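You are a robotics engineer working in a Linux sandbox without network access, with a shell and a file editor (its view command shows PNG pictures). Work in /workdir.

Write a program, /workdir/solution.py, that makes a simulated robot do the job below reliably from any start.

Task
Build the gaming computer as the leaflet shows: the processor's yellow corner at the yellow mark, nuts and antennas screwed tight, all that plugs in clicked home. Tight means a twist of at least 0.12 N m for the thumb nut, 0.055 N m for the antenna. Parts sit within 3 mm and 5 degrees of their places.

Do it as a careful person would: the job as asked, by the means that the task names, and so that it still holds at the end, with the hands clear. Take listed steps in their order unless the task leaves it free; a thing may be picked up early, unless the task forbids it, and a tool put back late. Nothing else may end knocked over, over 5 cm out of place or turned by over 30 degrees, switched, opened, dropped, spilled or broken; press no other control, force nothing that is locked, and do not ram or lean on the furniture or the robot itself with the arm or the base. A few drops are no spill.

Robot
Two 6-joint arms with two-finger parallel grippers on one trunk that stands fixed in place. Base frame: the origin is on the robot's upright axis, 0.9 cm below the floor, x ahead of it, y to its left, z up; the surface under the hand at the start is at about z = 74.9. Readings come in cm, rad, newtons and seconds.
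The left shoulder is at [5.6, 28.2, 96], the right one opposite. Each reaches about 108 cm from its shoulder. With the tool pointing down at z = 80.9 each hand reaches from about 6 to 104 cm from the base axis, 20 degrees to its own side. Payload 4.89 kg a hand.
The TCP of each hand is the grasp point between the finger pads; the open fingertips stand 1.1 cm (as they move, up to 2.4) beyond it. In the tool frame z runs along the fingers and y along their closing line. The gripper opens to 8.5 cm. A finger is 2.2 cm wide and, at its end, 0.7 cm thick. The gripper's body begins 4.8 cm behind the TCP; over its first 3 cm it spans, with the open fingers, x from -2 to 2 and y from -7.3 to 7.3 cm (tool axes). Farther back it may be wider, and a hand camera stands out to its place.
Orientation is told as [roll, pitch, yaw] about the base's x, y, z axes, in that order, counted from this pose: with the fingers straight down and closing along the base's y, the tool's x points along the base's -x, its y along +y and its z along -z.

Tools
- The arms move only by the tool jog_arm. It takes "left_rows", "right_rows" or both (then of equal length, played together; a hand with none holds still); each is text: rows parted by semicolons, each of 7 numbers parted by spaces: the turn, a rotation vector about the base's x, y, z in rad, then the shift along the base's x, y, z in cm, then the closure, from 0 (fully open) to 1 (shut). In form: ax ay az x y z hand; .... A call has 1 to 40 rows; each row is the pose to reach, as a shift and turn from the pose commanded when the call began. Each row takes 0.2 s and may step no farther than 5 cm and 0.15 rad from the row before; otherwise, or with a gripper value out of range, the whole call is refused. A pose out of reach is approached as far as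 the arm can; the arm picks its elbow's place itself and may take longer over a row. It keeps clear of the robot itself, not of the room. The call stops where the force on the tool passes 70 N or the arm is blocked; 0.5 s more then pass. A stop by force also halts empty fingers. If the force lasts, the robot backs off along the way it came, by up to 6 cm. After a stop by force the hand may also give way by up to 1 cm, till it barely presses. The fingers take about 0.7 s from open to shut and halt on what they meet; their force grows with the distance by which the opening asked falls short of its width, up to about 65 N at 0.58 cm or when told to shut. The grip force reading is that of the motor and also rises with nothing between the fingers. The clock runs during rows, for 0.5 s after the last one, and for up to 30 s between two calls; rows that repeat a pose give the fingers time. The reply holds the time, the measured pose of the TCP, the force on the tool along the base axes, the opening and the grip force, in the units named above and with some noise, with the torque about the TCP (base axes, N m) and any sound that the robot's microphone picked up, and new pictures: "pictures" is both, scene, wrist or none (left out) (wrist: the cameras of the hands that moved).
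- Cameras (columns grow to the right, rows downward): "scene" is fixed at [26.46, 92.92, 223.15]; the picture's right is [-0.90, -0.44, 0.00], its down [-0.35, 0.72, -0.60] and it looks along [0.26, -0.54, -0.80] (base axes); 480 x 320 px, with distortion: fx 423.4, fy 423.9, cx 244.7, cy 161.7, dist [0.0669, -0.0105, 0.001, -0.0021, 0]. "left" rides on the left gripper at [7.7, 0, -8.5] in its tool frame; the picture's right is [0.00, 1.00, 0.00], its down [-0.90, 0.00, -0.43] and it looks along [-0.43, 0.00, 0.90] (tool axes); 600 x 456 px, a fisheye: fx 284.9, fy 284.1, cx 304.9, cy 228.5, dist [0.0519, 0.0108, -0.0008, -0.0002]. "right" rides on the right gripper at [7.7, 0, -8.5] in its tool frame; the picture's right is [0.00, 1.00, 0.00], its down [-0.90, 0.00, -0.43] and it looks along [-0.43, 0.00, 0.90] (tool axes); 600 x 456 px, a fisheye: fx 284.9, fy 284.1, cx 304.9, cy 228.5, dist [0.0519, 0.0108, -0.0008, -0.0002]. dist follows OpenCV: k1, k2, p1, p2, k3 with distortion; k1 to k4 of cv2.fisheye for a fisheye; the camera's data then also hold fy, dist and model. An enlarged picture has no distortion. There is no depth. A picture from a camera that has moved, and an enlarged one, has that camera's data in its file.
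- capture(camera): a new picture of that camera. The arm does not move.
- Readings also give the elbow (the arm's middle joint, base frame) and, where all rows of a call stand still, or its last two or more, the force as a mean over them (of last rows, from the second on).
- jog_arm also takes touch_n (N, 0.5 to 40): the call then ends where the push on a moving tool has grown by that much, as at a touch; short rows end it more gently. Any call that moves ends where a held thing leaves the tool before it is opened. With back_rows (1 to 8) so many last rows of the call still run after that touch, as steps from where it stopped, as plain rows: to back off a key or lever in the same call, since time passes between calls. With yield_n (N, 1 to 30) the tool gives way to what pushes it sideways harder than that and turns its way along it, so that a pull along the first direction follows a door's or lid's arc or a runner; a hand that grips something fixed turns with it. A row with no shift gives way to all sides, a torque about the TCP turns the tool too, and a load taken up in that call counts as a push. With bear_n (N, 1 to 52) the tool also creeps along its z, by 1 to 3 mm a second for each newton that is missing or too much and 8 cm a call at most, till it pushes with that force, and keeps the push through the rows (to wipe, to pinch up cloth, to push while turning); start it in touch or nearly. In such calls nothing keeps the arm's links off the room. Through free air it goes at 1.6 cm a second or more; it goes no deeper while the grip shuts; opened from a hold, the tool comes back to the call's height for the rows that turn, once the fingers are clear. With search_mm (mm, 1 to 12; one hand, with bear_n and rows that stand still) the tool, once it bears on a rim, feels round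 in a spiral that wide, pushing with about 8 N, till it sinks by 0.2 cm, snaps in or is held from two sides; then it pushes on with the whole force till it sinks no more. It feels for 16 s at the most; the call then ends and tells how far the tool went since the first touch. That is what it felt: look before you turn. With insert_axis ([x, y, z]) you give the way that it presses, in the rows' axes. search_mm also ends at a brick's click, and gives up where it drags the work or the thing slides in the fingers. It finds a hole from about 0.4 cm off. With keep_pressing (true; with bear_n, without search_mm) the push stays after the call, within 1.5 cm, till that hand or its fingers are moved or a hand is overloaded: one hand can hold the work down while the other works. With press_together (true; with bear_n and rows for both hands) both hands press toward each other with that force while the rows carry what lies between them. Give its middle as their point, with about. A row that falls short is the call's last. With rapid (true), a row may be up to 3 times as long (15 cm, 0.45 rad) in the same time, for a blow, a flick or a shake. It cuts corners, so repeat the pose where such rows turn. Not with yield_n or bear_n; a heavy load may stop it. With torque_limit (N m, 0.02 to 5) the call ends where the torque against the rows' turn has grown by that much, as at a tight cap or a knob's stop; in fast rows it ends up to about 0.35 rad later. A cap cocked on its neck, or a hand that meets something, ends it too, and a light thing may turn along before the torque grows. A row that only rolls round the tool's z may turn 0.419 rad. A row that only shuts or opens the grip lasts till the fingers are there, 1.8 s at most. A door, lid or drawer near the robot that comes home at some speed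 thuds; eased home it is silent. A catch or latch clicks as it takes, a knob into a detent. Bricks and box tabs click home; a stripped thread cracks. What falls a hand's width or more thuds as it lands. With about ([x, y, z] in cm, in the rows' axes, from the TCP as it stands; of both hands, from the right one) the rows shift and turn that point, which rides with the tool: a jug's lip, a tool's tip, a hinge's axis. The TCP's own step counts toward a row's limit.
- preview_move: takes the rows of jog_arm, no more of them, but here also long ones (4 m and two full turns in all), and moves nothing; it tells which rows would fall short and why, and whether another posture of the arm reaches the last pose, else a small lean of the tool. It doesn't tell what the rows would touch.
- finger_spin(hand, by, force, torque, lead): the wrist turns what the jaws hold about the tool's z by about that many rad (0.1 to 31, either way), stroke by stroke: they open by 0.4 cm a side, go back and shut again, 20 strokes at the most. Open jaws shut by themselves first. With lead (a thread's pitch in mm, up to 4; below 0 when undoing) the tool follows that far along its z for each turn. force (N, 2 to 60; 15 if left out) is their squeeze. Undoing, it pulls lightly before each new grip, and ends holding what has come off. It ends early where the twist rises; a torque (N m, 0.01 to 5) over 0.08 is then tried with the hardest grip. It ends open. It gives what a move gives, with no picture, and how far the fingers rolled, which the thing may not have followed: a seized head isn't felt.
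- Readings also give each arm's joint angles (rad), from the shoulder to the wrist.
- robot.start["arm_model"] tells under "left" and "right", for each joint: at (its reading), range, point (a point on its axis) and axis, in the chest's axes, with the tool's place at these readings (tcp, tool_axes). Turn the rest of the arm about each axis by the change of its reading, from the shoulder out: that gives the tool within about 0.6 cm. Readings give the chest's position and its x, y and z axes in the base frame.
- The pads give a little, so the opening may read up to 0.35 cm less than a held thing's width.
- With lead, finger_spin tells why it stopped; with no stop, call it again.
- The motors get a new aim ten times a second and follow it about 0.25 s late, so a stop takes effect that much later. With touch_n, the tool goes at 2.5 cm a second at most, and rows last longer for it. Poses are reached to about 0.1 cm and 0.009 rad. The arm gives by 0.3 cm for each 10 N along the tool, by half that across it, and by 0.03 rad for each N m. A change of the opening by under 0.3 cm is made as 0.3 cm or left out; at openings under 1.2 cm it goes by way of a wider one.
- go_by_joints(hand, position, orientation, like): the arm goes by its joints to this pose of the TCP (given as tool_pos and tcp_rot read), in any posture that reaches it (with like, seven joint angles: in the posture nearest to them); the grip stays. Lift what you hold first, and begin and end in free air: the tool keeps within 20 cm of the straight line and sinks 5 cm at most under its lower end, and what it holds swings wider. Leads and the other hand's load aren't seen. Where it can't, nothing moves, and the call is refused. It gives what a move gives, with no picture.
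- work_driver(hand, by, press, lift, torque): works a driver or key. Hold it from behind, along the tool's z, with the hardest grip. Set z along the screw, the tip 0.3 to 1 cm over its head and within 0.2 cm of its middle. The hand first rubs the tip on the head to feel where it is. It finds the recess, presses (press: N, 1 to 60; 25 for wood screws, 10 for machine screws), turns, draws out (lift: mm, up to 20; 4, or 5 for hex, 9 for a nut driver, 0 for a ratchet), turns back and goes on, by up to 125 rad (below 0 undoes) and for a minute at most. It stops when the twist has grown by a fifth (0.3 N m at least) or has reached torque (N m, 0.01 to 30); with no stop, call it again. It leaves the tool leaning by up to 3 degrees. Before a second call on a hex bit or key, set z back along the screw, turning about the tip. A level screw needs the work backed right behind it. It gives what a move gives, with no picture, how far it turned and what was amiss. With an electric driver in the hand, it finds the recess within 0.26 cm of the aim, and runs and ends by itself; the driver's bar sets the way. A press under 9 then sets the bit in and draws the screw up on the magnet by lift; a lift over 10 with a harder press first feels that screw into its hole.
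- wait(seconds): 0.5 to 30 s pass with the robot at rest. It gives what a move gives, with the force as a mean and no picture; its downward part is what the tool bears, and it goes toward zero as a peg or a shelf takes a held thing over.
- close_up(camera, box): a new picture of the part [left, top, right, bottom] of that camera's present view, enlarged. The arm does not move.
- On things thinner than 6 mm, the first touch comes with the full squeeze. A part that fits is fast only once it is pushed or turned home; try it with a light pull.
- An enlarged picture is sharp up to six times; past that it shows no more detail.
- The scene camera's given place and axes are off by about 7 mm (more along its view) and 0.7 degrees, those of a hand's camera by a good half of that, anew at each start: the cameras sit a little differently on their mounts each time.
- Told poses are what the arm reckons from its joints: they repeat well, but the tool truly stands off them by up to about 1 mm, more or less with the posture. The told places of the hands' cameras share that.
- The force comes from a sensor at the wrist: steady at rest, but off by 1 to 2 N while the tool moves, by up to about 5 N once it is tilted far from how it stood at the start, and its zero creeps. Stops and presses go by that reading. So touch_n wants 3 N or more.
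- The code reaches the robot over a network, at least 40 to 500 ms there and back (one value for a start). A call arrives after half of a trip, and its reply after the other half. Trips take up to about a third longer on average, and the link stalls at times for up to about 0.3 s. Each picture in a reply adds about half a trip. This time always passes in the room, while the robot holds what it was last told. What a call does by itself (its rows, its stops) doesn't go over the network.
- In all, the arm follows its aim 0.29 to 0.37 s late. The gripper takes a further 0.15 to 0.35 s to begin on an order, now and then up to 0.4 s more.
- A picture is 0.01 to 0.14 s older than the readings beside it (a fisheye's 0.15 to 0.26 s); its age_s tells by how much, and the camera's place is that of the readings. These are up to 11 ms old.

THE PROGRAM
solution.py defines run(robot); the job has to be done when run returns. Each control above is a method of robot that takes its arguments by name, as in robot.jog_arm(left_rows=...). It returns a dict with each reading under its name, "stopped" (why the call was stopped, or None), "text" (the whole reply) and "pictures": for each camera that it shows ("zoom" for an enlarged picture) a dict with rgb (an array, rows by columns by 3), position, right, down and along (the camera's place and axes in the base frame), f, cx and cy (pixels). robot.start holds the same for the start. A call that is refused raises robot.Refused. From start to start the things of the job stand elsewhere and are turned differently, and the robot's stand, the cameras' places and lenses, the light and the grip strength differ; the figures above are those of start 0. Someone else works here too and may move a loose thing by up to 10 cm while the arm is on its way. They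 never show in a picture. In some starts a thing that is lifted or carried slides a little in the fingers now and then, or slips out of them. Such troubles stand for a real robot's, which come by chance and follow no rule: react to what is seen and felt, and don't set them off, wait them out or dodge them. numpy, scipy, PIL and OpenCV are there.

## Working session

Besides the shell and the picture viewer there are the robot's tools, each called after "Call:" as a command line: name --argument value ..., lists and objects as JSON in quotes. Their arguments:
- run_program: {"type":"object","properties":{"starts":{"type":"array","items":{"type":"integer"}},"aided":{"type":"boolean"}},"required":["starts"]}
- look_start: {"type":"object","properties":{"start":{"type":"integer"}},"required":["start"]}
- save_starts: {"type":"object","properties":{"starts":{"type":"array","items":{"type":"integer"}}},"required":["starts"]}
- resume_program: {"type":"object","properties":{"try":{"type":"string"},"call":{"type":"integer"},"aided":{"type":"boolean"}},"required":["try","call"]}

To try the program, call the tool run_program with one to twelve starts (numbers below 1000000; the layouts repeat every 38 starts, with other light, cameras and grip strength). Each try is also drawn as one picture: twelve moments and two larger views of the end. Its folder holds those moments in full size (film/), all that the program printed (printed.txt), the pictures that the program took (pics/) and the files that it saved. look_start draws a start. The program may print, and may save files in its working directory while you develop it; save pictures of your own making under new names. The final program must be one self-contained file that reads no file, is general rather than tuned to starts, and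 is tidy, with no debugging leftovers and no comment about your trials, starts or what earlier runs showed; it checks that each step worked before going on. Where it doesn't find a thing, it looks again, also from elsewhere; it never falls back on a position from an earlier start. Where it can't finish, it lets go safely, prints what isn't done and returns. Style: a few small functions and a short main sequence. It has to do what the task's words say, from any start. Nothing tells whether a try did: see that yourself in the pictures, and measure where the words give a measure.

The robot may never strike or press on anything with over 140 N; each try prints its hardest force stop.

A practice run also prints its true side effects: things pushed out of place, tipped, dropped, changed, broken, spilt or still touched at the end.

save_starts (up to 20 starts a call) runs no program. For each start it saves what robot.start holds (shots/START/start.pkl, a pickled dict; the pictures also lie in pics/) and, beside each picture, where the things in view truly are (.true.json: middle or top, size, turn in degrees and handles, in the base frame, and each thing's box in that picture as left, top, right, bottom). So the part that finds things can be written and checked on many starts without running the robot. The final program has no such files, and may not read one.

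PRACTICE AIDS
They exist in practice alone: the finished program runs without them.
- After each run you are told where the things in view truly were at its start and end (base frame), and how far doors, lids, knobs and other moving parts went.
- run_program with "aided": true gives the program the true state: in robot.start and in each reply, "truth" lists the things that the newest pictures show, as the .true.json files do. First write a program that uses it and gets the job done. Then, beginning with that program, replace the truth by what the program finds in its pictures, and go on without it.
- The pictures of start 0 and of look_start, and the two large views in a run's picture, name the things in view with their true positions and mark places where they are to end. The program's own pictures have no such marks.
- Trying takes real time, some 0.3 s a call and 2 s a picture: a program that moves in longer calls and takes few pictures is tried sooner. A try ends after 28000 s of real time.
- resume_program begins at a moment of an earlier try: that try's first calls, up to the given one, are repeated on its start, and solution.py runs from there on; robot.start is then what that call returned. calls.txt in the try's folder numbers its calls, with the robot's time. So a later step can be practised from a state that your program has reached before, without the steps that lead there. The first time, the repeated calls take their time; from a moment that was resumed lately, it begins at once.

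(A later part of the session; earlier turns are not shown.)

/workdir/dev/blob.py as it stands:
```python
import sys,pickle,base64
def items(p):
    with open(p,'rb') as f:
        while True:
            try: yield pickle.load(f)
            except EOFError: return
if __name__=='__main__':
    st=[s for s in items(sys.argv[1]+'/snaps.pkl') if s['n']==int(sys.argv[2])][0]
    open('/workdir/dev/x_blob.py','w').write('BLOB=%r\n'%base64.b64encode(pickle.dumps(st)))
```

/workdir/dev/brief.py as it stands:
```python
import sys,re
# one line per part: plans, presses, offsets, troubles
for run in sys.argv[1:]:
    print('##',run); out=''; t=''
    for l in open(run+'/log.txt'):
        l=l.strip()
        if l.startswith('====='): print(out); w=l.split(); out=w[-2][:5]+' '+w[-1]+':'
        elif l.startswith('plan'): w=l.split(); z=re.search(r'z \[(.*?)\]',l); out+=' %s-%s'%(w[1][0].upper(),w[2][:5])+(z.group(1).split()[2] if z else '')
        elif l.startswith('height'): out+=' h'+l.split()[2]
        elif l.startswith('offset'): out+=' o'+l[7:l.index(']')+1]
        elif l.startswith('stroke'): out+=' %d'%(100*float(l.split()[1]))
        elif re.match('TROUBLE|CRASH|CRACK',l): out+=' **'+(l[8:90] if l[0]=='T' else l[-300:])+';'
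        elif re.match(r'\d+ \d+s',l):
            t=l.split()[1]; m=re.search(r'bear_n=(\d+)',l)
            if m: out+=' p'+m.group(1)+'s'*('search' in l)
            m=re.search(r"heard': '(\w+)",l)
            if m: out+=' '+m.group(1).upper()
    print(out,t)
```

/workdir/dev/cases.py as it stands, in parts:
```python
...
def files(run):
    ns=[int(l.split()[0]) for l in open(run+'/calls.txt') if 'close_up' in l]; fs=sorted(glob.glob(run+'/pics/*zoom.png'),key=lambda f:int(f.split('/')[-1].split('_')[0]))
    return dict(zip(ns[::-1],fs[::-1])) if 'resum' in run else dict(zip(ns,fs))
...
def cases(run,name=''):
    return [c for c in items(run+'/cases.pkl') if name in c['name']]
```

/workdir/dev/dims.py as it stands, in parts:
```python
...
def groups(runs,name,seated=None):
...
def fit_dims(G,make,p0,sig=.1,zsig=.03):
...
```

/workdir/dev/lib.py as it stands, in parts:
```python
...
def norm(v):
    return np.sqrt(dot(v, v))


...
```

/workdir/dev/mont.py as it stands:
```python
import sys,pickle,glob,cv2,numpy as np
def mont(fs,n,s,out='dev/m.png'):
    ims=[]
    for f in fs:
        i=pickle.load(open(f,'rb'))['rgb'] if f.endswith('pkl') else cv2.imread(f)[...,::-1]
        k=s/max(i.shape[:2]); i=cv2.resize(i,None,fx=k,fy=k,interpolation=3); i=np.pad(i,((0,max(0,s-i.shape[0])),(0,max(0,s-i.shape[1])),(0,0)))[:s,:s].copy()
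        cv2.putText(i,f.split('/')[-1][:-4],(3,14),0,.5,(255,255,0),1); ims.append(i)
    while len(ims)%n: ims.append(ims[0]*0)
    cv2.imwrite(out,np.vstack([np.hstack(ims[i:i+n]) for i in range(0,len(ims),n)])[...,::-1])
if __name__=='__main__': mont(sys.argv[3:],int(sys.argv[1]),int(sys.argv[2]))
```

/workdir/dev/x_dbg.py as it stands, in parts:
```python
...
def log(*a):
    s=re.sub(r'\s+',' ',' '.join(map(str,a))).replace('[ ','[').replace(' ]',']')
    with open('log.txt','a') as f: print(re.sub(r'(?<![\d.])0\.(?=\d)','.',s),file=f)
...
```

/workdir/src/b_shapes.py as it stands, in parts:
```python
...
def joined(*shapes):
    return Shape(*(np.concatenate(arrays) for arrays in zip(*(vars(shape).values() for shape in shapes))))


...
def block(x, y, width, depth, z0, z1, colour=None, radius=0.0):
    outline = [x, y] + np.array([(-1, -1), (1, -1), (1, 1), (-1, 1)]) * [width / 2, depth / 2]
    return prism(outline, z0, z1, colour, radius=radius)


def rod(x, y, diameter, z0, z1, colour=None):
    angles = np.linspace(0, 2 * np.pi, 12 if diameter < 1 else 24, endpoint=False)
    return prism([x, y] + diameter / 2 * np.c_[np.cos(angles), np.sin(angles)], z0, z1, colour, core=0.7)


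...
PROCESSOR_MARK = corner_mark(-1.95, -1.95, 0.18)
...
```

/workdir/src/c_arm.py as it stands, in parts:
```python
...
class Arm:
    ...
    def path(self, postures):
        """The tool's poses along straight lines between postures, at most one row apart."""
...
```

```bash
cd /workdir && python dev/brief.py runs/018_start{0,5,18} | cut -c1-600; for s in 1 19 3; do grep -A14 CRACKTEST runs/018_start$s/log.txt | grep -i "by=\|CRACK" | cut -c1-330; done; grep -B5 -m2 "stroke .22" runs/018_start1/log.txt | cut -c1-250
```

```text
## runs/018_start0

proce 24: L-mount-1. p8 h.01 o[.09 -.06 0.]
coole 45: L-mount-1. p8 h.07 o[.03 .14 .01]
nut 66: L-mount-1. p8 h.36 o[.05 .31 0.] 1 -1 0 1 -1 1 1 1 0 0 0 0 22 22 o[.01 .03 0.]
nut 151: L-mount-1. p8 h.39 o[.03 .32 .01] 0 0 0 1 1 1 -1 0 0 1 0 22 22 o[.03 .02 0.]
fan 232: L-mount-1. p8 h0. p25 SNAP h-.11 o[.12 -.1 .01]
fan 254: L-mount-1. **263 second fan the jaws did not get it; o[21.67 -5.51 .04] L-mount-1. p8 h.12 p25 SNAP h-.1 o[.16 -.04 .02]
sink 296: L-mount-1. p8 SNAP h.11 o[.1 .21 .02]
stick 317: R-mount-1. p8 h.14 p25 h.12 p38 SNAP h.03 o[.02 .02 0.]
stick 341: R-mount-.97 p8 h.15 p25 h.14 p38 SNAP h.02 o[.03 .02 0.]
modul 364: R-mount-1. p8 h.63 p15 h.55 p25 h.34 p38 h.34 p52 SNAP h-.06 o[.04 .04 .01]
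card 389: R-mount-1. p8 h.53 p25 SNAP h.08 o[.01 -.02 .01]
card 411: **540 graphics card it is nowhere to be seen; **658 graphics card it is nowhere to be seen; **782 graphics card it is nowhere to be seen; **911 graphics card it is nowhere to be seen; **1039 graphics card it is nowhere to be seen; o[32.46 -.22 3.12] **1132 graphics card no way to take it to its seat was found; **1254 graphics card it is nowhere to be seen; **1389 graphics card it is nowhere to be seen; **1528 graphics card it is nowhere to be seen; **1662 graphics card it is nowhere to be seen; 7251s
## runs/018_start5

proce 24: L-mount-.99 p8 h.05 o[.03 .04 .02]
coole 45: L-mount-.92 p8 h.86 p15 h.09 o[.1 .14 .01]
nut 67: L-mount-.92 p8 h.3 o[.07 .34 .01] 0 3 0 0 2 -2 0 0 1 0 0 0 -1 -2 -1 -2 0 0 0 -3 3 6 22 22 o[.04 .04 0.]
nut 193: L-mount-.99 p8 h.32 o[.05 .32 0.] 1 -1 -1 0 -1 -1 0 0 4 22 22 o[.02 .03 0.]
fan 268: L-mount-.97 p8 h.08 p25 SNAP h-.02 o[.12 .06 .01]
fan 291: L-mount-.92 p8 h.06 p25 SNAP h-.03 o[.16 -.13 0.]
sink 313: L-mount-.99 p8 h.29 p25 h.28 p38 h.27 p52 h.25 o[.04 .21 .03] p20 p36 p52 SNAP o[.07 .1 .02]
stick 347: R-mount-1. **348 first memory stick the left arm was stopped on its way: it fell short; R-mount-1. p8 h.09 p25 SNAP h0. o[.01 -.01 .01]
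stick 381: R-mount-1. p8 h.08 p25 SNAP h-0. o[.02 .04 0.]
modul 403: R-mount-.99 p8 h.42 p25 SNAP h-.04 o[.08 .03 .03]
card 425: R-mount-.99 p8 h.55 p25 h.43 p38 SNAP h-.09 o[.02 -.04 .01]
card 448: o[34.47 -1.46 1.64] R-mount-.79 **473 graphics card the frame is not where it was; R-mount-.79 **484 graphics card the frame is not where it was; R-mount-.79 **494 graphics card the frame is not where it was; R-mount-.79 **504 graphics card the frame is not where it was; R-mount-.79 **514 graphics card the frame is not where it was; R-mount-.79 **524 graphics card the frame is not where it was; R-mount-.79 **534 graphics card the frame is not where it was; R-mount-.79 **544 graphics card the frame is not where it was; R-mount-.79 **554 graphics card the frame is not where it was; 133
## runs/018_start18

proce 24: L-set_d-1. R-mount-.92 p8 h-.02 o[.1 -.06 .02]
coole 60: L-mount-.97 p8 h.08 o[.05 .03 .02]
nut 82: L-mount-.92 p8 h.41 o[.07 .41 0.] 3 6 -3 1 -1 4 0 1 4 5 3 -3 0 2 -4 0 0 8 -1 -1 3 -1 3 -1 0 0 3 22 22 o[.01 -.05 .01]
nut 227: L-mount-.99 p8 h.33 o[.06 .39 0.] 1 0 6 1 -3 0 5 -1 -1 -2 0 0 -1 -3 0 0 22 22 o[.05 .01 0.]
fan 328: L-mount-.92 p8 h.07 p25 SNAP h-.04 o[.05 -.06 .01]
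fan 350: L-mount-.97 p8 h.04 p25 SNAP h-.07 o[.03 -.03 .01]
sink 372: L-mount-1. p8 SNAP h.07 o[.09 .17 .02]
stick 393: R-mount-.99 p8 h.61 p15 h.47 p10s h.34 p25 SNAP h.05 o[.13 .12 .02]
stick 418: R-mount-1. p8 h.57 p15 h.44 p10s h.2 p25 SNAP h.09 o[.15 .19 .02]
modul 442: R-mount-.99 p8 h.72 p15 h.23 p25 SNAP h-.05 o[.1 .04 .03]
card 465: R-mount-1. p8 h.73 p15 h.6 p10s h.58 **484 sound card it does not go into its seat; R-mount-1. p8 h.69 p15 h.58 p10s h.55 **495 sound card it does not go into its seat; R-mount-1. p8 h.71 p15 h.57 p10s h.5 p25 h.41 p38 SNAP h-.1 o[.04 -.04 .03]
card 512: **687 graphics card it is nowhere to be seen; **866 graphics card it is nowhere to be seen; **1037 graphics card it is nowhere to be seen; **1211 graphics card it is nowhere to be seen; o[44.89 5.98 3.13] R-hand_.79 **1278 graphics card it has slid in the fingers; R-hand_.21 **1282 graphics card the graphics card is not where it was; R-hand_.21 **1286 graphics card the graphics card is not where it was; R-hand_.21 **1286 graphics card the right arm has no free way; R-hand_.21 **1287 graphics card the right arm was stopped on its way: it fell short; R-hand_.21 **1288 graphics card the
CRACKTEST second antenna
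773 1938s l 1 by=3 lead=.7 torque=.055 force=20 [79.29 16.33 86.29] F [-2.1 .2 .5] Mz .02 w 1.84 .1 the twist at the wrist rose to the torque asked for {'gers rolled': .017, 'strokes': 2} fingers rolled: .017 strokes: 2
774 1951s l 1 by=3 lead=.7 torque=.2 force=20 [79.25 16.31 86.29] F [-2.1 -.3 .1] Mz .02 w 1.84 .0 the twist at the wrist rose to the torque asked for {'gers rolled': .105, 'strokes': 2} fingers rolled: .105 strokes: 2
775 1961s l 1 by=3 lead=.7 torque=.3 force=20 [79.37 16.63 86.3] F [-2. -.3 -.1] Mz .01 w 1.84 .0 {'gers rolled': 3.002, 'strokes': 2} fingers rolled: 3.002 strokes: 2
776 1988s l 1 by=3 lead=.7 torque=.45 force=20 [79.33 16.49 86.32] F [-1.7 -.3 0.] Mz .02 w 1.84 .1 {'gers rolled': 3.002, 'strokes': 3} fingers rolled: 3.002 strokes: 3
777 2006s l 1 by=3 lead=.7 torque=.7 force=20 [79.36 16.51 86.33] F [-2.1 -.3 -.1] Mz .0 w 1.84 .1 {'gers rolled': 3.002, 'strokes': 2} fingers rolled: 3.002 strokes: 2
778 2030s l 1 by=3 lead=.7 torque=1.1 force=20 [79.32 16.49 86.32] F [-1.7 -.1 -.5] Mz .01 w 1.84 .0 {'gers rolled': 3.002, 'strokes': 3} fingers rolled: 3.002 strokes: 3
CRACKTEST second antenna
760 1835s r 1 by=3 lead=.7 torque=.055 force=20 [69.94 2.64 85.79] F [-.4 .9 -.5] Mz .06 w 1.82 .0 the twist at the wrist rose to the torque asked for {'gers rolled': .105, 'strokes': 2} fingers rolled: .105 strokes: 2
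761 1845s r 1 by=3 lead=.7 torque=.2 force=20 [69.92 2.68 85.78] F [0. .6 -.6] Mz .04 w 1.79 .2 {'gers rolled': 3.002, 'strokes': 2} fingers rolled: 3.002 strokes: 2
762 1864s r 1 by=3 lead=.7 torque=.3 force=20 [69.91 2.65 85.81] F [-.4 .6 -.8] Mz .04 w 1.79 .0 {'gers rolled': 3.002, 'strokes': 2} fingers rolled: 3.002 strokes: 2
763 1897s r 1 by=3 lead=.7 torque=.45 force=20 [69.91 2.69 85.84] F [-.3 .8 -.6] Mz .05 w 1.79 .1 it turns too hard, or the strokes slip, at about .19 N m {'gers rolled': 2.443, 'strokes': 4} fingers rolled: 2.443 strokes: 4
764 1921s r 1 by=3 lead=.7 torque=.7 force=20 [69.88 2.71 85.9] F [.4 .8 -.7] Mz .06 w 1.82 .0 {'gers rolled': 3.002, 'strokes': 3} fingers rolled: 3.002 strokes: 3
765 1937s r 1 by=3 lead=.7 torque=1.1 force=20 [69.89 2.66 85.92] F [-.3 .9 -.7] Mz .05 w 1.79 .1 {'gers rolled': 3.002, 'strokes': 2} fingers rolled: 3.002 strokes: 2
CRACKTEST second antenna
868 2413s r 1 by=3 lead=.7 torque=.055 force=20 [61.92 -2.85 85.61] F [-.1 -.4 -1.6] Mz .05 w 1.88 .1 the twist at the wrist rose to the torque asked for {'tops so far': '2, the hardest at 78 N', 'gers rolled': .017, 'strokes': 2} stops so far: 2, the hardest at 78 N fingers rolled: .017 strokes: 2
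869 2426s r 1 by=3 lead=.7 torque=.2 force=20 [61.89 -2.91 85.59] F [.4 -.1 -1.3] Mz .02 w 1.88 .0 the twist at the wrist rose to the torque asked for {'tops so far': '2, the hardest at 78 N', 'gers rolled': .209, 'strokes': 2} stops so far: 2, the hardest at 78 N fingers rolled: .209 strokes: 2
870 2438s r 1 by=3 lead=.7 torque=.3 force=20 [61.56 -2.52 85.59] F [.5 -.4 -1.2] Mz .02 w 1.88 .0 {'tops so far': '2, the hardest at 78 N', 'gers rolled': 3.002, 'strokes': 2} stops so far: 2, the hardest at 78 N fingers rolled: 3.002 strokes: 2
871 2458s r 1 by=3 lead=.7 torque=.45 force=20 [61.64 -3.45 85.69] F [-.3 -.3 -1.5] Mz .06 w 1.88 .0 {'tops so far': '2, the hardest at 78 N', 'gers rolled': 3.002, 'strokes': 2} stops so far: 2, the hardest at 78 N fingers rolled: 3.002 strokes: 2
872 2499s r 1 by=3 lead=.7 torque=.7 force=20 [61.69 -3.28 85.81] F [.2 .1 -1.2] Mz .05 w 3.88 .1 it turns too hard, or the strokes slip, at about .27 N m {'tops so far': '2, the hardest at 78 N', 'gers rolled': 2.304, 'strokes': 4} stops so far: 2, the hardest at 78 N fingers rolled: 2.304 strokes: 4
873 2523s r 1 by=3 lead=.7 torque=1.1 force=20 [61.69 -3.39 85.83] F [-.1 .4 -1.4] Mz .04 w 1.88 .0 {'tops so far': '2, the hardest at 78 N', 'gers rolled': 3.002, 'strokes': 3} stops so far: 2, the hardest at 78 N fingers rolled: 3.002 strokes: 3
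stroke .070 sq .24 30
168 487s l 2 [85.01 15.63 83.38] F [-4.2 -.5 .6] Mz .02 w 1.72 17.3 
169 490s l 31 torque_limit=.22 [85.07 15.7 83.32] F [-.5 1. .2] Mz .0 w 1.76 19.4 row 10 (left hand): the torque grew by the amount asked 
170 491s l 2 [85.06 15.7 83.32] F [-.4 .2 .2] Mz .0 w 2.48 .0 
171 494s l 10 [85.03 15.63 83.38] F [-.2 .4 -.1] Mz -.01 w 2.48 .0 
stroke .220 sq .30 30
172 495s l 2 [84.99 15.63 83.38] F [-4.1 1.5 .2] Mz .01 w 1.72 17.2 
173 496s l 31 torque_limit=.22 [84.98 15.63 83.37] F [-.2 .5 .1] Mz .03 w 1.76 21.0 row 3 (left hand): the torque grew by the amount asked 
174 498s l 2 [84.98 15.62 83.37] F [0. .5 0.] Mz .0 w 2.48 .0 
175 499s l 3 [85.07 15.6 83.37] F [-.1 .2 .2] Mz -.01 w 2.48 .1 
stroke .220 sq .36 30
```

```bash
cd /workdir && for s in 0 18 5 1 3 19; do echo S$s; sed -n '/===== graphics/,$p' runs/018_start$s/log.txt | grep -m5 sharpen | cut -c1-200; done; ls runs/018_start0/s04* runs/018_start18/s05* | head -20
```

```text
S0
sharpen .32/.67 .30/.62 .30/.43 .27/.44 [95.19 -20.09 78.5] up [.04 -.12 .99] TRUE [.01 -.01 0.] tilt 7
sharpen .34/.61 .39/.60 .24/.39 .23/.38 [95.19 -20.16 78.44] up [.04 -.11 .99] TRUE [.01 .06 .06] tilt 7
sharpen .33/.67 .31/.65 .23/.39 .22/.39 [95.2 -20.1 78.47] up [.05 -.12 .99] TRUE [0. 0. .03] tilt 7
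sharpen .34/.72 .33/.63 .21/.39 .21/.35 [95.18 -20.12 78.4] up [.03 -.12 .99] TRUE [.02 .02 .1] tilt 7
sharpen .32/.51 .22/.39 .27/.39 .21/.35 [76.57 -22.11 75.18] up [-0. 1. -.08] TRUE [18.63 2.01 3.32] tilt 7
S18
sharpen .33/.63 .28/.52 .29/.47 .26/.38 [96.99 -30.12 77.62] up [-.01 .02 1.] TRUE [-.09 .12 .08] tilt 0
sharpen .31/.60 .39/.71 .27/.48 .32/.40 [96.94 -30.25 78.45] up [.01 .01 -1.] TRUE [-.04 .25 -.75] tilt 0
sharpen .35/.65 .30/.54 .35/.48 .28/.42 [96.92 -30.12 77.7] up [-.01 .01 1.] TRUE [-.02 .12 -0.] tilt 0
sharpen .35/.70 .33/.64 .27/.44 .28/.50 [96.87 -30.14 77.7] up [-0. -0. 1.] TRUE [.03 .14 -0.] tilt 0
sharpen .31/.62 .27/.57 .32/.46 .26/.42 [96.93 -30.1 77.7] up [-.01 .01 1.] TRUE [-.03 .1 -0.] tilt 0
S5
sharpen .37/.68 .29/.53 .26/.34 .25/.38 [93.77 -22.63 76.93] up [-.01 .01 1.] TRUE [.03 .03 -.03] tilt 0
sharpen .42/.85 .44/.87 .23/.41 .34/.58 [93.77 -22.56 77.] up [0. .02 1.] TRUE [.03 -.04 -.1] tilt 0
S1
sharpen .49/.97 .38/.78 .27/.43 .23/.44 [101.85 -25.59 76.76] up [.01 .99 .1] TRUE [-.05 -.01 -.06] tilt 84
sharpen .38/.89 .43/.87 .22/.34 .23/.35 [101.68 -25.61 76.87] up [0. .99 .12] TRUE [.12 .01 -.17] tilt 84
sharpen .43/.94 .36/.78 .23/.40 .21/.39 [104.64 -25.14 76.43] up [.07 .98 .16] TRUE [.06 -.06 -.13] tilt 82
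sharpen .47/1.00 .42/.83 .27/.46 .24/.45 [105.72 -23.04 76.27] up [.06 .99 .1] TRUE [-.12 .04 -.07] tilt 84
sharpen .44/1.00 .42/.83 .28/.46 .26/.46 [105.64 -23.02 76.29] up [.06 .99 .11] TRUE [-.04 .02 -.09] tilt 84
S3
sharpen .41/.96 .32/.79 .25/.42 .25/.48 [96.43 -30.87 74.61] up [-0. 1. -.03] TRUE [-.03 -.03 -.01] tilt 90
sharpen .46/.91 .33/.62 .22/.34 .19/.32 [96.38 -30.85 74.74] up [-0. 1. -.01] TRUE [.02 -.05 -.14] tilt 90
S19
sharpen .40/.85 .27/.65 .23/.32 .20/.31 [104.6 -20.03 75.49] up [.01 1. -.01] TRUE [.1 .03 -.19] tilt 90
sharpen .49/1.00 .29/.64 .29/.44 .25/.48 [104.7 -20.01 75.34] up [-0. 1. 0.] TRUE [-0. .01 -.04] tilt 90
sharpen .51/1.00 .36/.72 .27/.36 .22/.30 [107.84 -21.29 75.4] up [0. 1. -0.] TRUE [-.04 -.11 -.1] tilt 90
runs/018_start0/s0418a_card.jpg
runs/018_start0/s0418b_card.jpg
runs/018_start0/s0422a_card.jpg
runs/018_start0/s0422b_card.jpg
runs/018_start0/s0426a_card.jpg
runs/018_start0/s0426b_card.jpg
runs/018_start0/s0430a_card.jpg
runs/018_start0/s0430b_card.jpg
runs/018_start0/s0434a_card.jpg
runs/018_start0/s0434b_card.jpg
runs/018_start0/s0438a_card.jpg
runs/018_start0/s0438b_card.jpg
runs/018_start0/s0442a_card.jpg
runs/018_start0/s0442b_card.jpg
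runs/018_start0/s0446a_card.jpg
runs/018_start0/s0446b_card.jpg
runs/018_start0/s0450a_card.jpg
runs/018_start0/s0450b_card.jpg
runs/018_start0/s0454a_card.jpg
runs/018_start0/s0454b_card.jpg
```

```bash
cd /workdir && ls runs/018_start18/s05* | head -4; python dev/mont.py 3 520 runs/018_start0/s0422{a,b}_card.jpg $(ls runs/018_start18/s05* | sed -n 3,4p) $(ls runs/018_start5/s04*card* | sed -n 3,4p)
```

```text
runs/018_start18/s0519a_card.jpg
runs/018_start18/s0519b_card.jpg
runs/018_start18/s0523a_card.jpg
runs/018_start18/s0523b_card.jpg
```

View /workdir/dev/m.png

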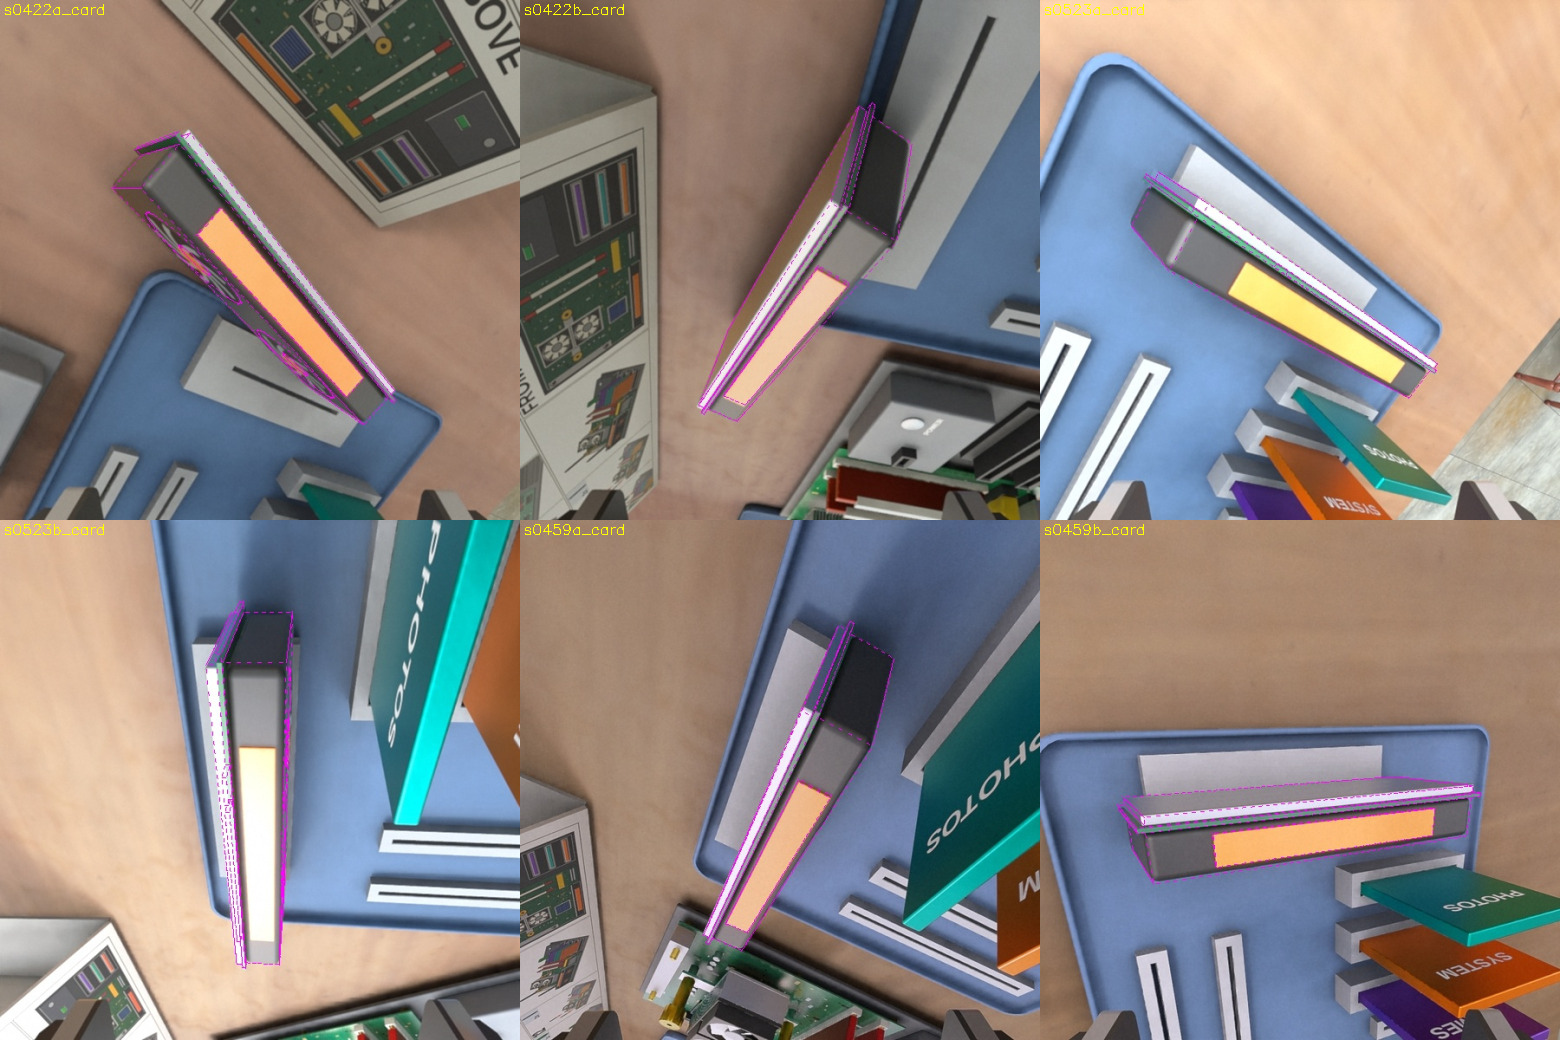

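```bash
cd /workdir && cat > dev/seg.py <<'E'
import sys,re
run,a,b=sys.argv[1],int(sys.argv[2]),int(sys.argv[3]); n=0
for l in open('runs/'+run+'/log.txt'):
    m=re.match(r'(\d+) \d+s',l)
    if m: n=int(m.group(1))
    if a<=n<=b: print(re.sub(r' Mz \S+| tilt 0| \d+s(?= [lr] )','',l.rstrip())[:230])
E
python dev/seg.py 018_start5 338 350; python dev/seg.py 018_start5 466 476; echo; python dev/seg.py 018_start1 74 82
```

```text
338 l 4 [90.26 7.65 87.49] F [-.4 -.4 -.6] w .0 42.5 {'tops so far': '1, the hardest at 70 N'} stops so far: 1, the hardest at 70 N
watch frame .50/.80 [-.03 -0. -.04] [0. 0. -0.] TRUE [-.05 .01 -.41]
340 l 4 [90.17 7.6 80.11] F [.2 -.1 .2] w .0 42.5 {'tops so far': '1, the hardest at 70 N'} stops so far: 1, the hardest at 70 N
341 l 6 bear_n=20 [90.16 7.62 79.39] F [-4.4 .6 19.4] w .0 49.4 {'tops so far': '1, the hardest at 70 N'} stops so far: 1, the hardest at 70 N
342 l 6 bear_n=36 [90.14 7.62 79.36] F [-10.5 2.3 35.4] w .0 50.0 {'tops so far': '1, the hardest at 70 N'} stops so far: 1, the hardest at 70 N
343 l 6 bear_n=52 [90.13 7.64 79.27] F [-17.3 3.8 52.8] w .0 49.9 {'heard': 'snap', 'tops so far': '1, the hardest at 70 N'} stops so far: 1, the hardest at 70 N
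344 l 2 [90.13 7.65 79.28] F [-14.9 3.2 43.1] w .0 49.6 {'tops so far': '1, the hardest at 70 N'} stops so far: 1, the hardest at 70 N
miss [0. .01 -.59]
345 l 2 [90.15 7.66 79.31] F [-7.2 1.6 18.5] w .0 49.8 {'tops so far': '1, the hardest at 70 N'} stops so far: 1, the hardest at 70 N
watch frame .39/.54 .39/.53 [.01 0. .02] [0. 0. -0.] TRUE [-.07 .01 -.43]
watch heat sink .81/1.11 .85/1.16 [.01 .09 .1] [-1.2 -.1 .1] TRUE [-.03 -.04 -.12]
offset [.07 .1 .02] True
===== first memory stick 347
snap 347
plan right mount .3 z [0. 0. -1.] w .62
348 l 24 [42. 51.95 111.02] F [-.2 -.9 -.3] w .0 42.4 {'tops so far': '1, the hardest at 70 N'} stops so far: 1, the hardest at 70 N
TROUBLE 348 first memory stick the left arm was stopped on its way: it fell short
snap 348
349 r 21 [79.85 -10.4 103.44] F [1. -1.1 -.6] w 1.28 .1 {'tops so far': '1, the hardest at 70 N'} stops so far: 1, the hardest at 70 N
350 r 2 [79.86 -10.42 103.42] F [1. -.4 -.7] w 8.52 .0 {'tops so far': '1, the hardest at 70 N'} stops so far: 1, the hardest at 70 N
466 r 2 [93.63 -21.77 80.38] F [-1.2 1.4 -.4] w 2.52 58.9 {'tops so far': '1, the hardest at 70 N'} stops so far: 1, the hardest at 70 N
467 r 7 [93.63 -21.75 83.26] F [-.6 1. -4.] w 2.48 59.2 {'tops so far': '1, the hardest at 70 N'} stops so far: 1, the hardest at 70 N
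468 r 26 [90.74 12.38 91.88] F [1.7 .3 -3.8] w 2.44 59.8 {'tops so far': '1, the hardest at 70 N'} stops so far: 1, the hardest at 70 N
watch frame .34/.47 .33/.46 [.01 .01 0.] [0. 0. -.1] TRUE [-.02 -.1 -.48]
watch graphics card .37/.57 .38/.59 [-.03 -.01 0.] [.2 -.1 .1] TRUE [.11 .01 -.16] tilt 3
471 r 4 [90.81 12.34 84.12] F [1.6 -.5 -3.9] w 2.44 60.0 {'tops so far': '1, the hardest at 70 N'} stops so far: 1, the hardest at 70 N
watch frame .25/.31 .25/.32 [0. 0. 0.] [0. 0. 0.] TRUE [-.02 -.1 -.48]
TROUBLE 473 graphics card the frame is not where it was
474 r 36 [42.01 -52. 111.96] F [.4 .4 -2.1] w 2.44 59.3 {'tops so far': '1, the hardest at 70 N'} stops so far: 1, the hardest at 70 N
475 l 23 [76.48 -1.3 107.86] F [-1. .5 .4] w .0 42.1 {'tops so far': '1, the hardest at 70 N'} stops so far: 1, the hardest at 70 N
476 l 2 [76.5 -1.3 107.84] F [-.2 0. .7] w 8.52 .0 {'tops so far': '1, the hardest at 70 N'} stops so far: 1, the hardest at 70 N
plan right mount .3 z [-.61 0. -.79] w 2.27

74 l 7 [76.85 37.68 83.23] F [0. .2 -.5] w 1.8 59.7
75 l 9 [84.93 15.59 91.86] F [.3 .6 -.1] w 1.76 59.6
watch frame .41/.62 [.07 -0. .01] [0. 0. -.1] TRUE [-.13 -.01 -.33]
watch first thumb nut .46/.93 .75/1.25 [.02 .09 .04] [.3 -.2 -0.] TRUE [-.05 -.08 .05]
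78 l 4 [85.03 15.57 85.83] F [.4 0. -.1] w 1.76 59.6
watch frame .25/.38 .30/.43 [0. 0. 0.] [0. 0. 0.] TRUE [-.13 -.01 -.33]
TROUBLE 80 first thumb nut the frame is not where it was
81 l 26 [73.33 -9.04 105.45] F [-.1 -.7 .7] w 1.76 59.5
plan left mount .0 z [0. 0. -1.] w 1.80
```

```bash
cd /workdir && python - <<'E'
import re,numpy as np
for s in (0,1,3,5,18,19):
    out=[];n=0;part=''
    for l in open('runs/018_start%d/log.txt'%s):
        m=re.match(r'(\d+) \d+s',l)
        if m: n=int(m.group(1))
        if l.startswith('====='): part=l.split()[-2][:4]
        if l.startswith('watch frame'):
            d,r=[np.array(x.split(),float) for x in re.findall(r'\[(.*?)\]',l)[:2]]
            if np.hypot(*d[:2])>.17 or abs(r[2])>1: out.append('%s%d:%.2f/%.1f'%(part,n,np.hypot(*d[:2]),r[2]))
    print(s,*out)
    M=[l.split() for l in open('runs/018_start%d/miss.txt'%s)]; E=np.array([m[4:] for m in M if m[2:4]==['0','0']],float)
    print('  miss pct',np.percentile(np.linalg.norm(E[:,:2],axis=1),[50,90,99]).round(2),np.percentile(abs(E[:,2]),[50,90,99]).round(2),np.percentile(np.linalg.norm(E[:,3:],axis=1),[50,90,99]).round(3),'before press',*['%.2f'%np.hypot(float(a[4]),float(a[5])) for a,b in zip(M,M[1:]) if a[2]=='0' and b[2]=='1' and float(b[6])<-.45][:22])
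E
python dev/seg.py 018_start1 498 530 | grep -v miss
```

```text
0 fan252:0.17/-0.2
  miss pct [0.04 0.08 0.14] [0.02 0.06 0.35] [0.005 0.008 0.011] before press 0.04 0.04 0.07 0.04 0.05 0.04 0.09 0.08 0.03 0.01 0.04
1
  miss pct [0.04 0.08 0.17] [0.03 0.09 0.48] [0.005 0.009 0.012] before press 0.03 0.04 0.08 0.06 0.03 0.04 0.04 0.07 0.05 0.01 0.01 0.03 0.02 0.06 0.05 0.07 0.03 0.04
3 sink395:0.31/0.2 stic468:0.33/-0.6 modu503:0.22/-0.6 modu514:0.61/-1.0 modu525:0.27/-1.1 modu547:0.64/-0.7 modu569:0.61/0.2 modu584:0.34/0.7
  miss pct [0.05 0.09 0.23] [0.03 0.14 0.55] [0.005 0.013 0.02 ] before press 0.05 0.02 0.05 0.02 0.06 0.04 0.07 0.07 0.03 0.08 0.06 0.06 0.07 0.02 0.04 0.06 0.02 0.05 0.02 0.10 0.01 0.02
5 stic368:0.71/1.8
  miss pct [0.04 0.08 0.11] [0.03 0.06 0.5 ] [0.004 0.008 0.011] before press 0.08 0.06 0.04 0.06 0.08 0.04 0.06 0.02 0.04 0.06 0.06 0.04
18 cool70:0.20/0.1 stic403:0.21/0.1 stic416:0.38/-0.9 stic440:0.32/-0.8 card485:0.22/0.1 card496:0.31/-0.1
  miss pct [0.06 0.1  0.15] [0.03 0.08 0.46] [0.005 0.008 0.012] before press 0.04 0.03 0.03 0.08 0.06 0.04 0.06 0.07 0.11 0.07 0.05
19 fan323:0.17/-0.1
  miss pct [0.03 0.06 0.1 ] [0.02 0.09 0.54] [0.004 0.008 0.011] before press 0.03 0.04 0.04 0.03 0.01 0.06 0.06 0.10 0.03 0.03 0.01 0.07 0.03 0.04 0.08 0.05 0.01 0.02 0.05
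499 r 16 [101.48 -18.73 87.95] F [-.3 1.3 -1.4] w 8.48 .0
sharpen .41/.97 .47/.90 .27/.43 .34/.57 [106.55 -19.33 76.2] up [.07 1. .07] TRUE [-.05 .03 -0.] tilt 86
offset [45.64 .4 1.69] False
snap 500
plan right hand_over 6.8 z [-.71 -.71 0.] w 6.65
501 r 14 [104. -22.34 88.4] F [-.7 2.8 -.5] w 7.4 .1
watch graphics card .56/1.25 .56/1.25 [-.03 .08 -.02] [.1 -.3 .1] TRUE [-.03 -.04 .01] tilt 86
503 r 4 [104.25 -22.35 81.81] F [-1. 2.4 .6] w 7.4 .0
watch graphics card .37/1.03 .37/1.04 [.01 -.02 -.04] [.2 -.7 0.] TRUE [-.03 -.02 .06] tilt 86
505 r 2 [104.25 -22.33 80.13] F [0. 2.6 .8] w 7.4 .2
506 r 10 touch_n=4 [104.15 -22.2 77.22] F [-.1 1.7 1.6] w 7.4 .1 row 10 (right hand): touch
507 r 7 [104.13 -22.21 80.17] F [-.6 1.6 .2] w 7.4 .1
TROUBLE 507 graphics card the fingers met something on the way to it
snap 507
508 r 16 [95.19 -13.13 99.98] F [-.5 .6 -1.2] w 7.4 .0
509 r 2 [95.19 -13.13 99.97] F [-.3 .6 -1.7] w 8.48 .1
511 r 17 [97.98 -30.3 99.39] F [-.4 1.8 .2] w 8.48 .1
sharpen .43/.99 .34/.80 .28/.47 .28/.49 [106.49 -19.33 76.29] up [.07 1. .06] TRUE [.01 .03 -.09] tilt 86
513 r 24 [100.31 -19.15 87.35] F [-.3 .7 -.5] w 8.48 .1
515 r 33 [100.67 -20.64 87.49] F [-.3 1.4 0.] w 8.48 .0
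sharpen .45/1.01 .40/.87 .22/.40 .25/.44 [106.5 -19.31 76.27] up [.07 1. .07] TRUE [-0. .01 -.07] tilt 86
offset [45.6 .44 1.69] False
snap 516
plan right hand_over 6.4 z [-.71 -.71 0.] w 6.65
517 r 37 [104.09 -22.29 88.25] F [-1.2 2.2 .3] w 7.4 .1
watch graphics card .48/1.19 .56/1.26 [.04 .02 -.03] [1.1 .4 -.4] TRUE [-.04 -.01 -.04] tilt 86
519 r 4 [104.3 -22.47 82.07] F [-.8 2.1 1.] w 7.4 .1
watch graphics card .53/1.21 .50/1.19 [0. 0. -.07] [-.3 -.5 -0.] TRUE [-.04 -.01 .03] tilt 86
521 r 2 [104.3 -22.46 80.33] F [-1.4 2.2 .5] w 7.4 .0
522 r 10 touch_n=4 [104.12 -22.37 77.1] F [-.6 2.3 1.8] w 7.4 .0 row 10 (right hand): touch
523 r 2 [104.11 -22.35 77.3] F [0. 2.4 3.5] w 6.64 58.2
524 r 7 [104.1 -22.34 80.06] F [-.9 2. -2.3] w 6.64 58.4
525 r 40 [80.57 13.91 108.6] F [-.2 2.9 -2.8] w 6.64 58.5
526 r 10 [74.85 16.24 101.31] F [-.3 3. -2.6] w 6.64 58.9
watch graphics card .58/1.10 .60/1.12 [.11 .06 -0.] [-.3 .1 -.6] TRUE [-.15 -.15 -.06] tilt 12
TROUBLE 527 graphics card it has slid in the fingers
plan right hand_over 4.7 z [-.7 -.71 .01] w 6.65
528 r 4 [75.64 14.51 93.96] F [-.6 3.2 -2.6] w 6.64 57.8
watch graphics card .61/1.13 .66/1.18 [-.06 -.03 .01] [-.2 -.2 -.1] TRUE [-.09 -.14 .02] tilt 11
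530 l 18 [81.17 16.48 104.77] F [-1.1 1.2 -.5] w 3.0 .0
watch graphics card .53/.81 .51/.85 [-.04 -.05 -.13] [-.4 .4 1.5] TRUE [-.06 -.09 .14] tilt 11
```

```bash
cd /workdir && python - <<'E'
import sys; sys.path.insert(0,'/workdir/dev')
from cases import *
from mont import mont
fs=[]
for run,name,i in (('018_start1','first fan',1),('018_start1','first fan',3),('018_start1','second fan',4),('018_start5','sink',1),('018_start5','sink',3),('018_start5','sink',4)):
    c=cases('runs/'+run,name)[i]; fs.append(files('runs/'+run)[c['views'][-1][0]])
mont(fs,3,520)
E
```

```text
(no output)
```

View /workdir/dev/m.png

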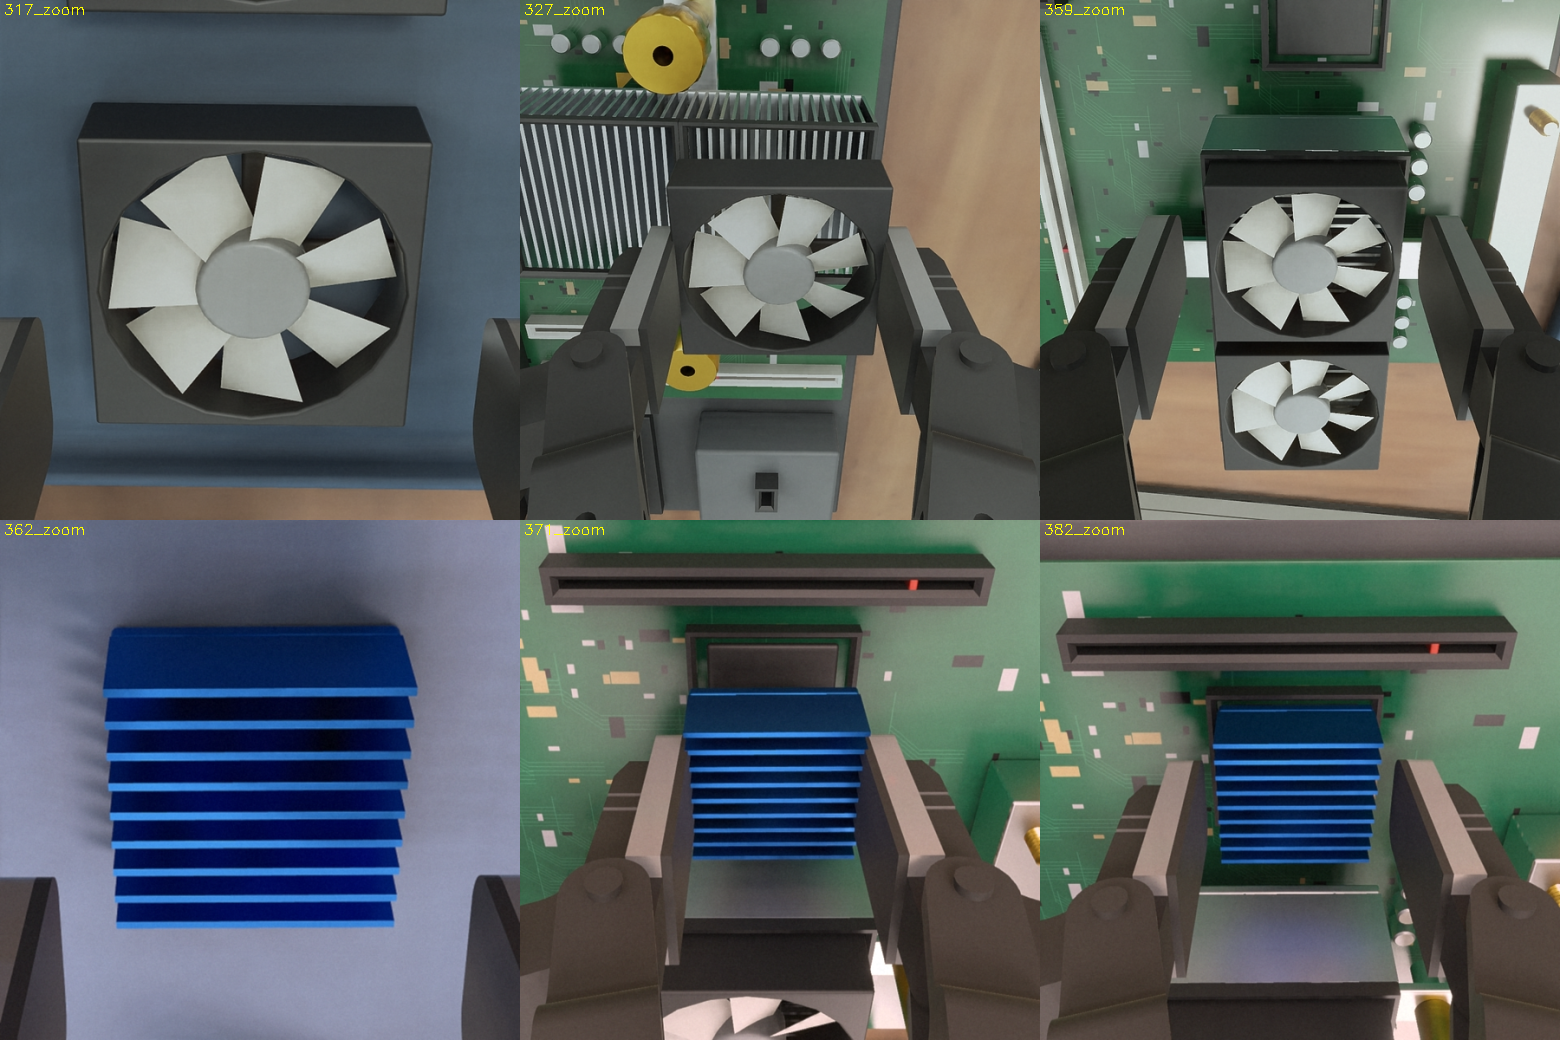

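```bash
cd /workdir && cat > dev/d1.py <<'E'
from dims import *
R=['runs/018_start%d'%s for s in (0,1,3,5,18,19)]
M={
'nut':(lambda a,b,c,d,e:joined(rod(0,0,a,b,e,'gold'),rod(0,0,c,0,b,'gold'),rod(0,0,d,e,e)),[1.84,3.01,1.08,.47,4.4]),
'proc':(lambda a,b,c,d,e,f:joined(block(0,0,a,b,e,c,'white',f),block(0,0,d,d,0,e,'board'),PROCESSOR_MARK),[3.56,2.98,.5,4,.17,.08]),
'fan':(lambda a,h,r,d,hd,hz:joined(block(0,0,a,a,0,h,'black',r),rod(0,0,d,h,h,'white'),rod(0,0,hd,h+hz,h+hz)),[5,1.501,.03,4.74,1.7,0]),
'sink':(lambda a,b,p,l,t,h:joined(block(0,0,a,a,0,b,'blue'),*(block(0,p*n,l,t,b,h,'blue') for n in range(-4,5))),[3.4,.31,.4,3.37,.11,1.5]),
'cooler':(lambda a,b,z0,z1,l,w,bz,p,t,rw,rz,mw:joined(block(0,0,a,b,z0,z1,'grey'),block(0,0,4,4,0,.6,'orange'),block(0,0,l,w,.32,bz,'white'),*(rod(x,0,.6,bz,bz) for x in(-5,5)),*(block(0,y,4,t,z1,z1) for y in p*(np.arange(1,33)-16.5)),*(block(s*(a-rw)/2,0,rw,b,z1,rz,'black') for s in(-1,1)),*(block(0,y,a,d,z1,rz,'black') for y,d in((-(b-rw)/2,rw),(0,mw),((b-rw)/2,rw)))),[5.5,11,.6,3.1,11.57,1.55,.63,.33,.12,.2,3.49,.4]),
'stick':(lambda t,l,z0,z1,r,t2,l2,z2,z3,r2:joined(block(0,0,t,l,z0,z1,'red',r),block(0,0,t2,l2,z2,z3,'white',r2),block(0,-2.81,.13,7.71,0,z0,'yellow'),block(0,4.01,.13,5.31,0,z0,'yellow')),[.62,13.25,.66,3.68,0,.73,10,3.12,3.9,0]),
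'sound':(lambda a,t,z0,h,b,w,h2,r:joined(block(0,0,a,t,z0,h,'blue'),block(0,0,b,w,z0,h2,'white',r),block(0,0,2.2,.16,0,z0,'yellow')),[5.41,.15,.83,5,4.6,1.04,4.59,0]),
'power':(lambda a,b,z0,h,r:joined(block(0,0,a,b,z0,h,'yellow',r),block(0,0,5,.8,0,z0,'yellow')),[5.3,1.4,1.08,3.4,.12]),
'key':(lambda a,b,z0,h,r:joined(block(0,0,a,b,z0,h,'green',r),block(0,0,1.2,.45,0,z0,'yellow')),[1.81,.87,1.08,4.95,.25]),
'antenna':(lambda a,z,h,b:joined(rod(0,0,a,z,h,'black'),rod(0,0,b,0,z,'gold')),[1.26,1.13,8.3,1.3]),
'drive':(lambda a,b,h,r:block(0,0,a,b,0,h,'teal',r),[7,.7,10,.1]),
}
for n in sys.argv[1:]:
    print(n,M[n][1]); fit_dims(groups(R,n),*M[n]); sys.stdout.flush()
E
python dev/d1.py nut proc fan sink cooler > /tmp/a.txt & python dev/d1.py stick sound power key antenna drive > /tmp/b.txt; wait; cat /tmp/a.txt /tmp/b.txt
```

```text
nut [1.84, 3.01, 1.08, 0.47, 4.4]
dims [1.836 2.975 1.096 0.475 4.398] +- [0.005 0.018 0.007 0.008 0.013] share 0.83 12 dz [ 0.    0.   -0.   -0.01  0.01  0.01  0.01 -0.02  0.01 -0.01  0.01 -0.01]
proc [3.56, 2.98, 0.5, 4, 0.17, 0.08]
dims [3.593 2.914 0.489 3.987 0.179 0.059] +- [0.033 0.011 0.02  0.006 0.014 0.055] share 0.88 6 dz [-0.01  0.02  0.    0.01  0.02  0.04]
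fan [5, 1.501, 0.03, 4.74, 1.7, 0]
dims [ 4.996  1.471  0.008  4.7    1.7   -0.046] +- [0.007 0.01  0.015 0.005 0.006 0.008] share 0.83 12 dz [-0.   -0.   -0.02 -0.03  0.01  0.01 -0.03 -0.04 -0.02  0.    0.02 -0.  ]
sink [3.4, 0.31, 0.4, 3.37, 0.11, 1.5]
dims [3.256 0.084 0.408 3.392 0.    1.565] +- [0.012 0.019 0.001 0.005 0.003 0.014] share 0.91 6 dz [ 0.04  0.04 -0.02 -0.1   0.04  0.05]
cooler [5.5, 11, 0.6, 3.1, 11.57, 1.55, 0.63, 0.33, 0.12, 0.2, 3.49, 0.4]
dims [ 5.528 11.04   0.655  3.154 11.577  1.57   0.566  0.332  0.122  0.225  3.411  0.496] +- [0.005 0.007 0.024 0.01  0.015 0.008 0.012 0.    0.002 0.003 0.011 0.008] share 0.77 6 dz [ 0.03 -0.12  0.   -0.01 -0.02  0.01]
stick [0.62, 13.25, 0.66, 3.68, 0, 0.73, 10, 3.12, 3.9, 0]
dims [ 0.68  13.344  0.652  3.615  0.157  0.751 10.082  3.12   3.893  0.068] +- [0.007 0.03  0.069 0.03  0.034 0.005 0.047 0.1   0.034 0.071] share 0.89 12 dz [-0.   -0.    0.    0.01 -0.   -0.   -0.   -0.    0.   -0.   -0.   -0.  ]
sound [5.41, 0.15, 0.83, 5, 4.6, 1.04, 4.59, 0]
dims [5.409 0.157 0.774 4.942 4.608 1.035 4.531 0.005] +- [0.013 0.006 0.043 0.029 0.015 0.015 0.032 0.029] share 0.90 6 dz [-0.02  0.03 -0.03  0.01 -0.   -0.  ]
power [5.3, 1.4, 1.08, 3.4, 0.12]
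dims [5.318 1.412 1.082 3.424 0.148] +- [0.021 0.032 0.1   0.039 0.058] share 0.92 6 dz [-0.02  0.01 -0.01 -0.    0.01  0.01]
key [1.81, 0.87, 1.08, 4.95, 0.25]
dims [1.772 0.887 1.12  4.981 0.146] +- [0.014 0.018 0.064 0.05  0.045] share 0.82 3 dz [0. 0. 0.]
antenna [1.26, 1.13, 8.3, 1.3]
dims [1.272 1.128 8.241 1.312] +- [0.005 0.032 0.029 0.01 ] share 0.70 6 dz [-0. -0.  0.  0. -0. -0.]
drive [7, 0.7, 10, 0.1]
dims [ 6.995  0.689 10.049  0.113] +- [0.022 0.008 0.035 0.018] share 0.92 9 dz [ 0.01  0.02  0.   -0.01 -0.01 -0.02  0.01  0.01 -0.  ]
```

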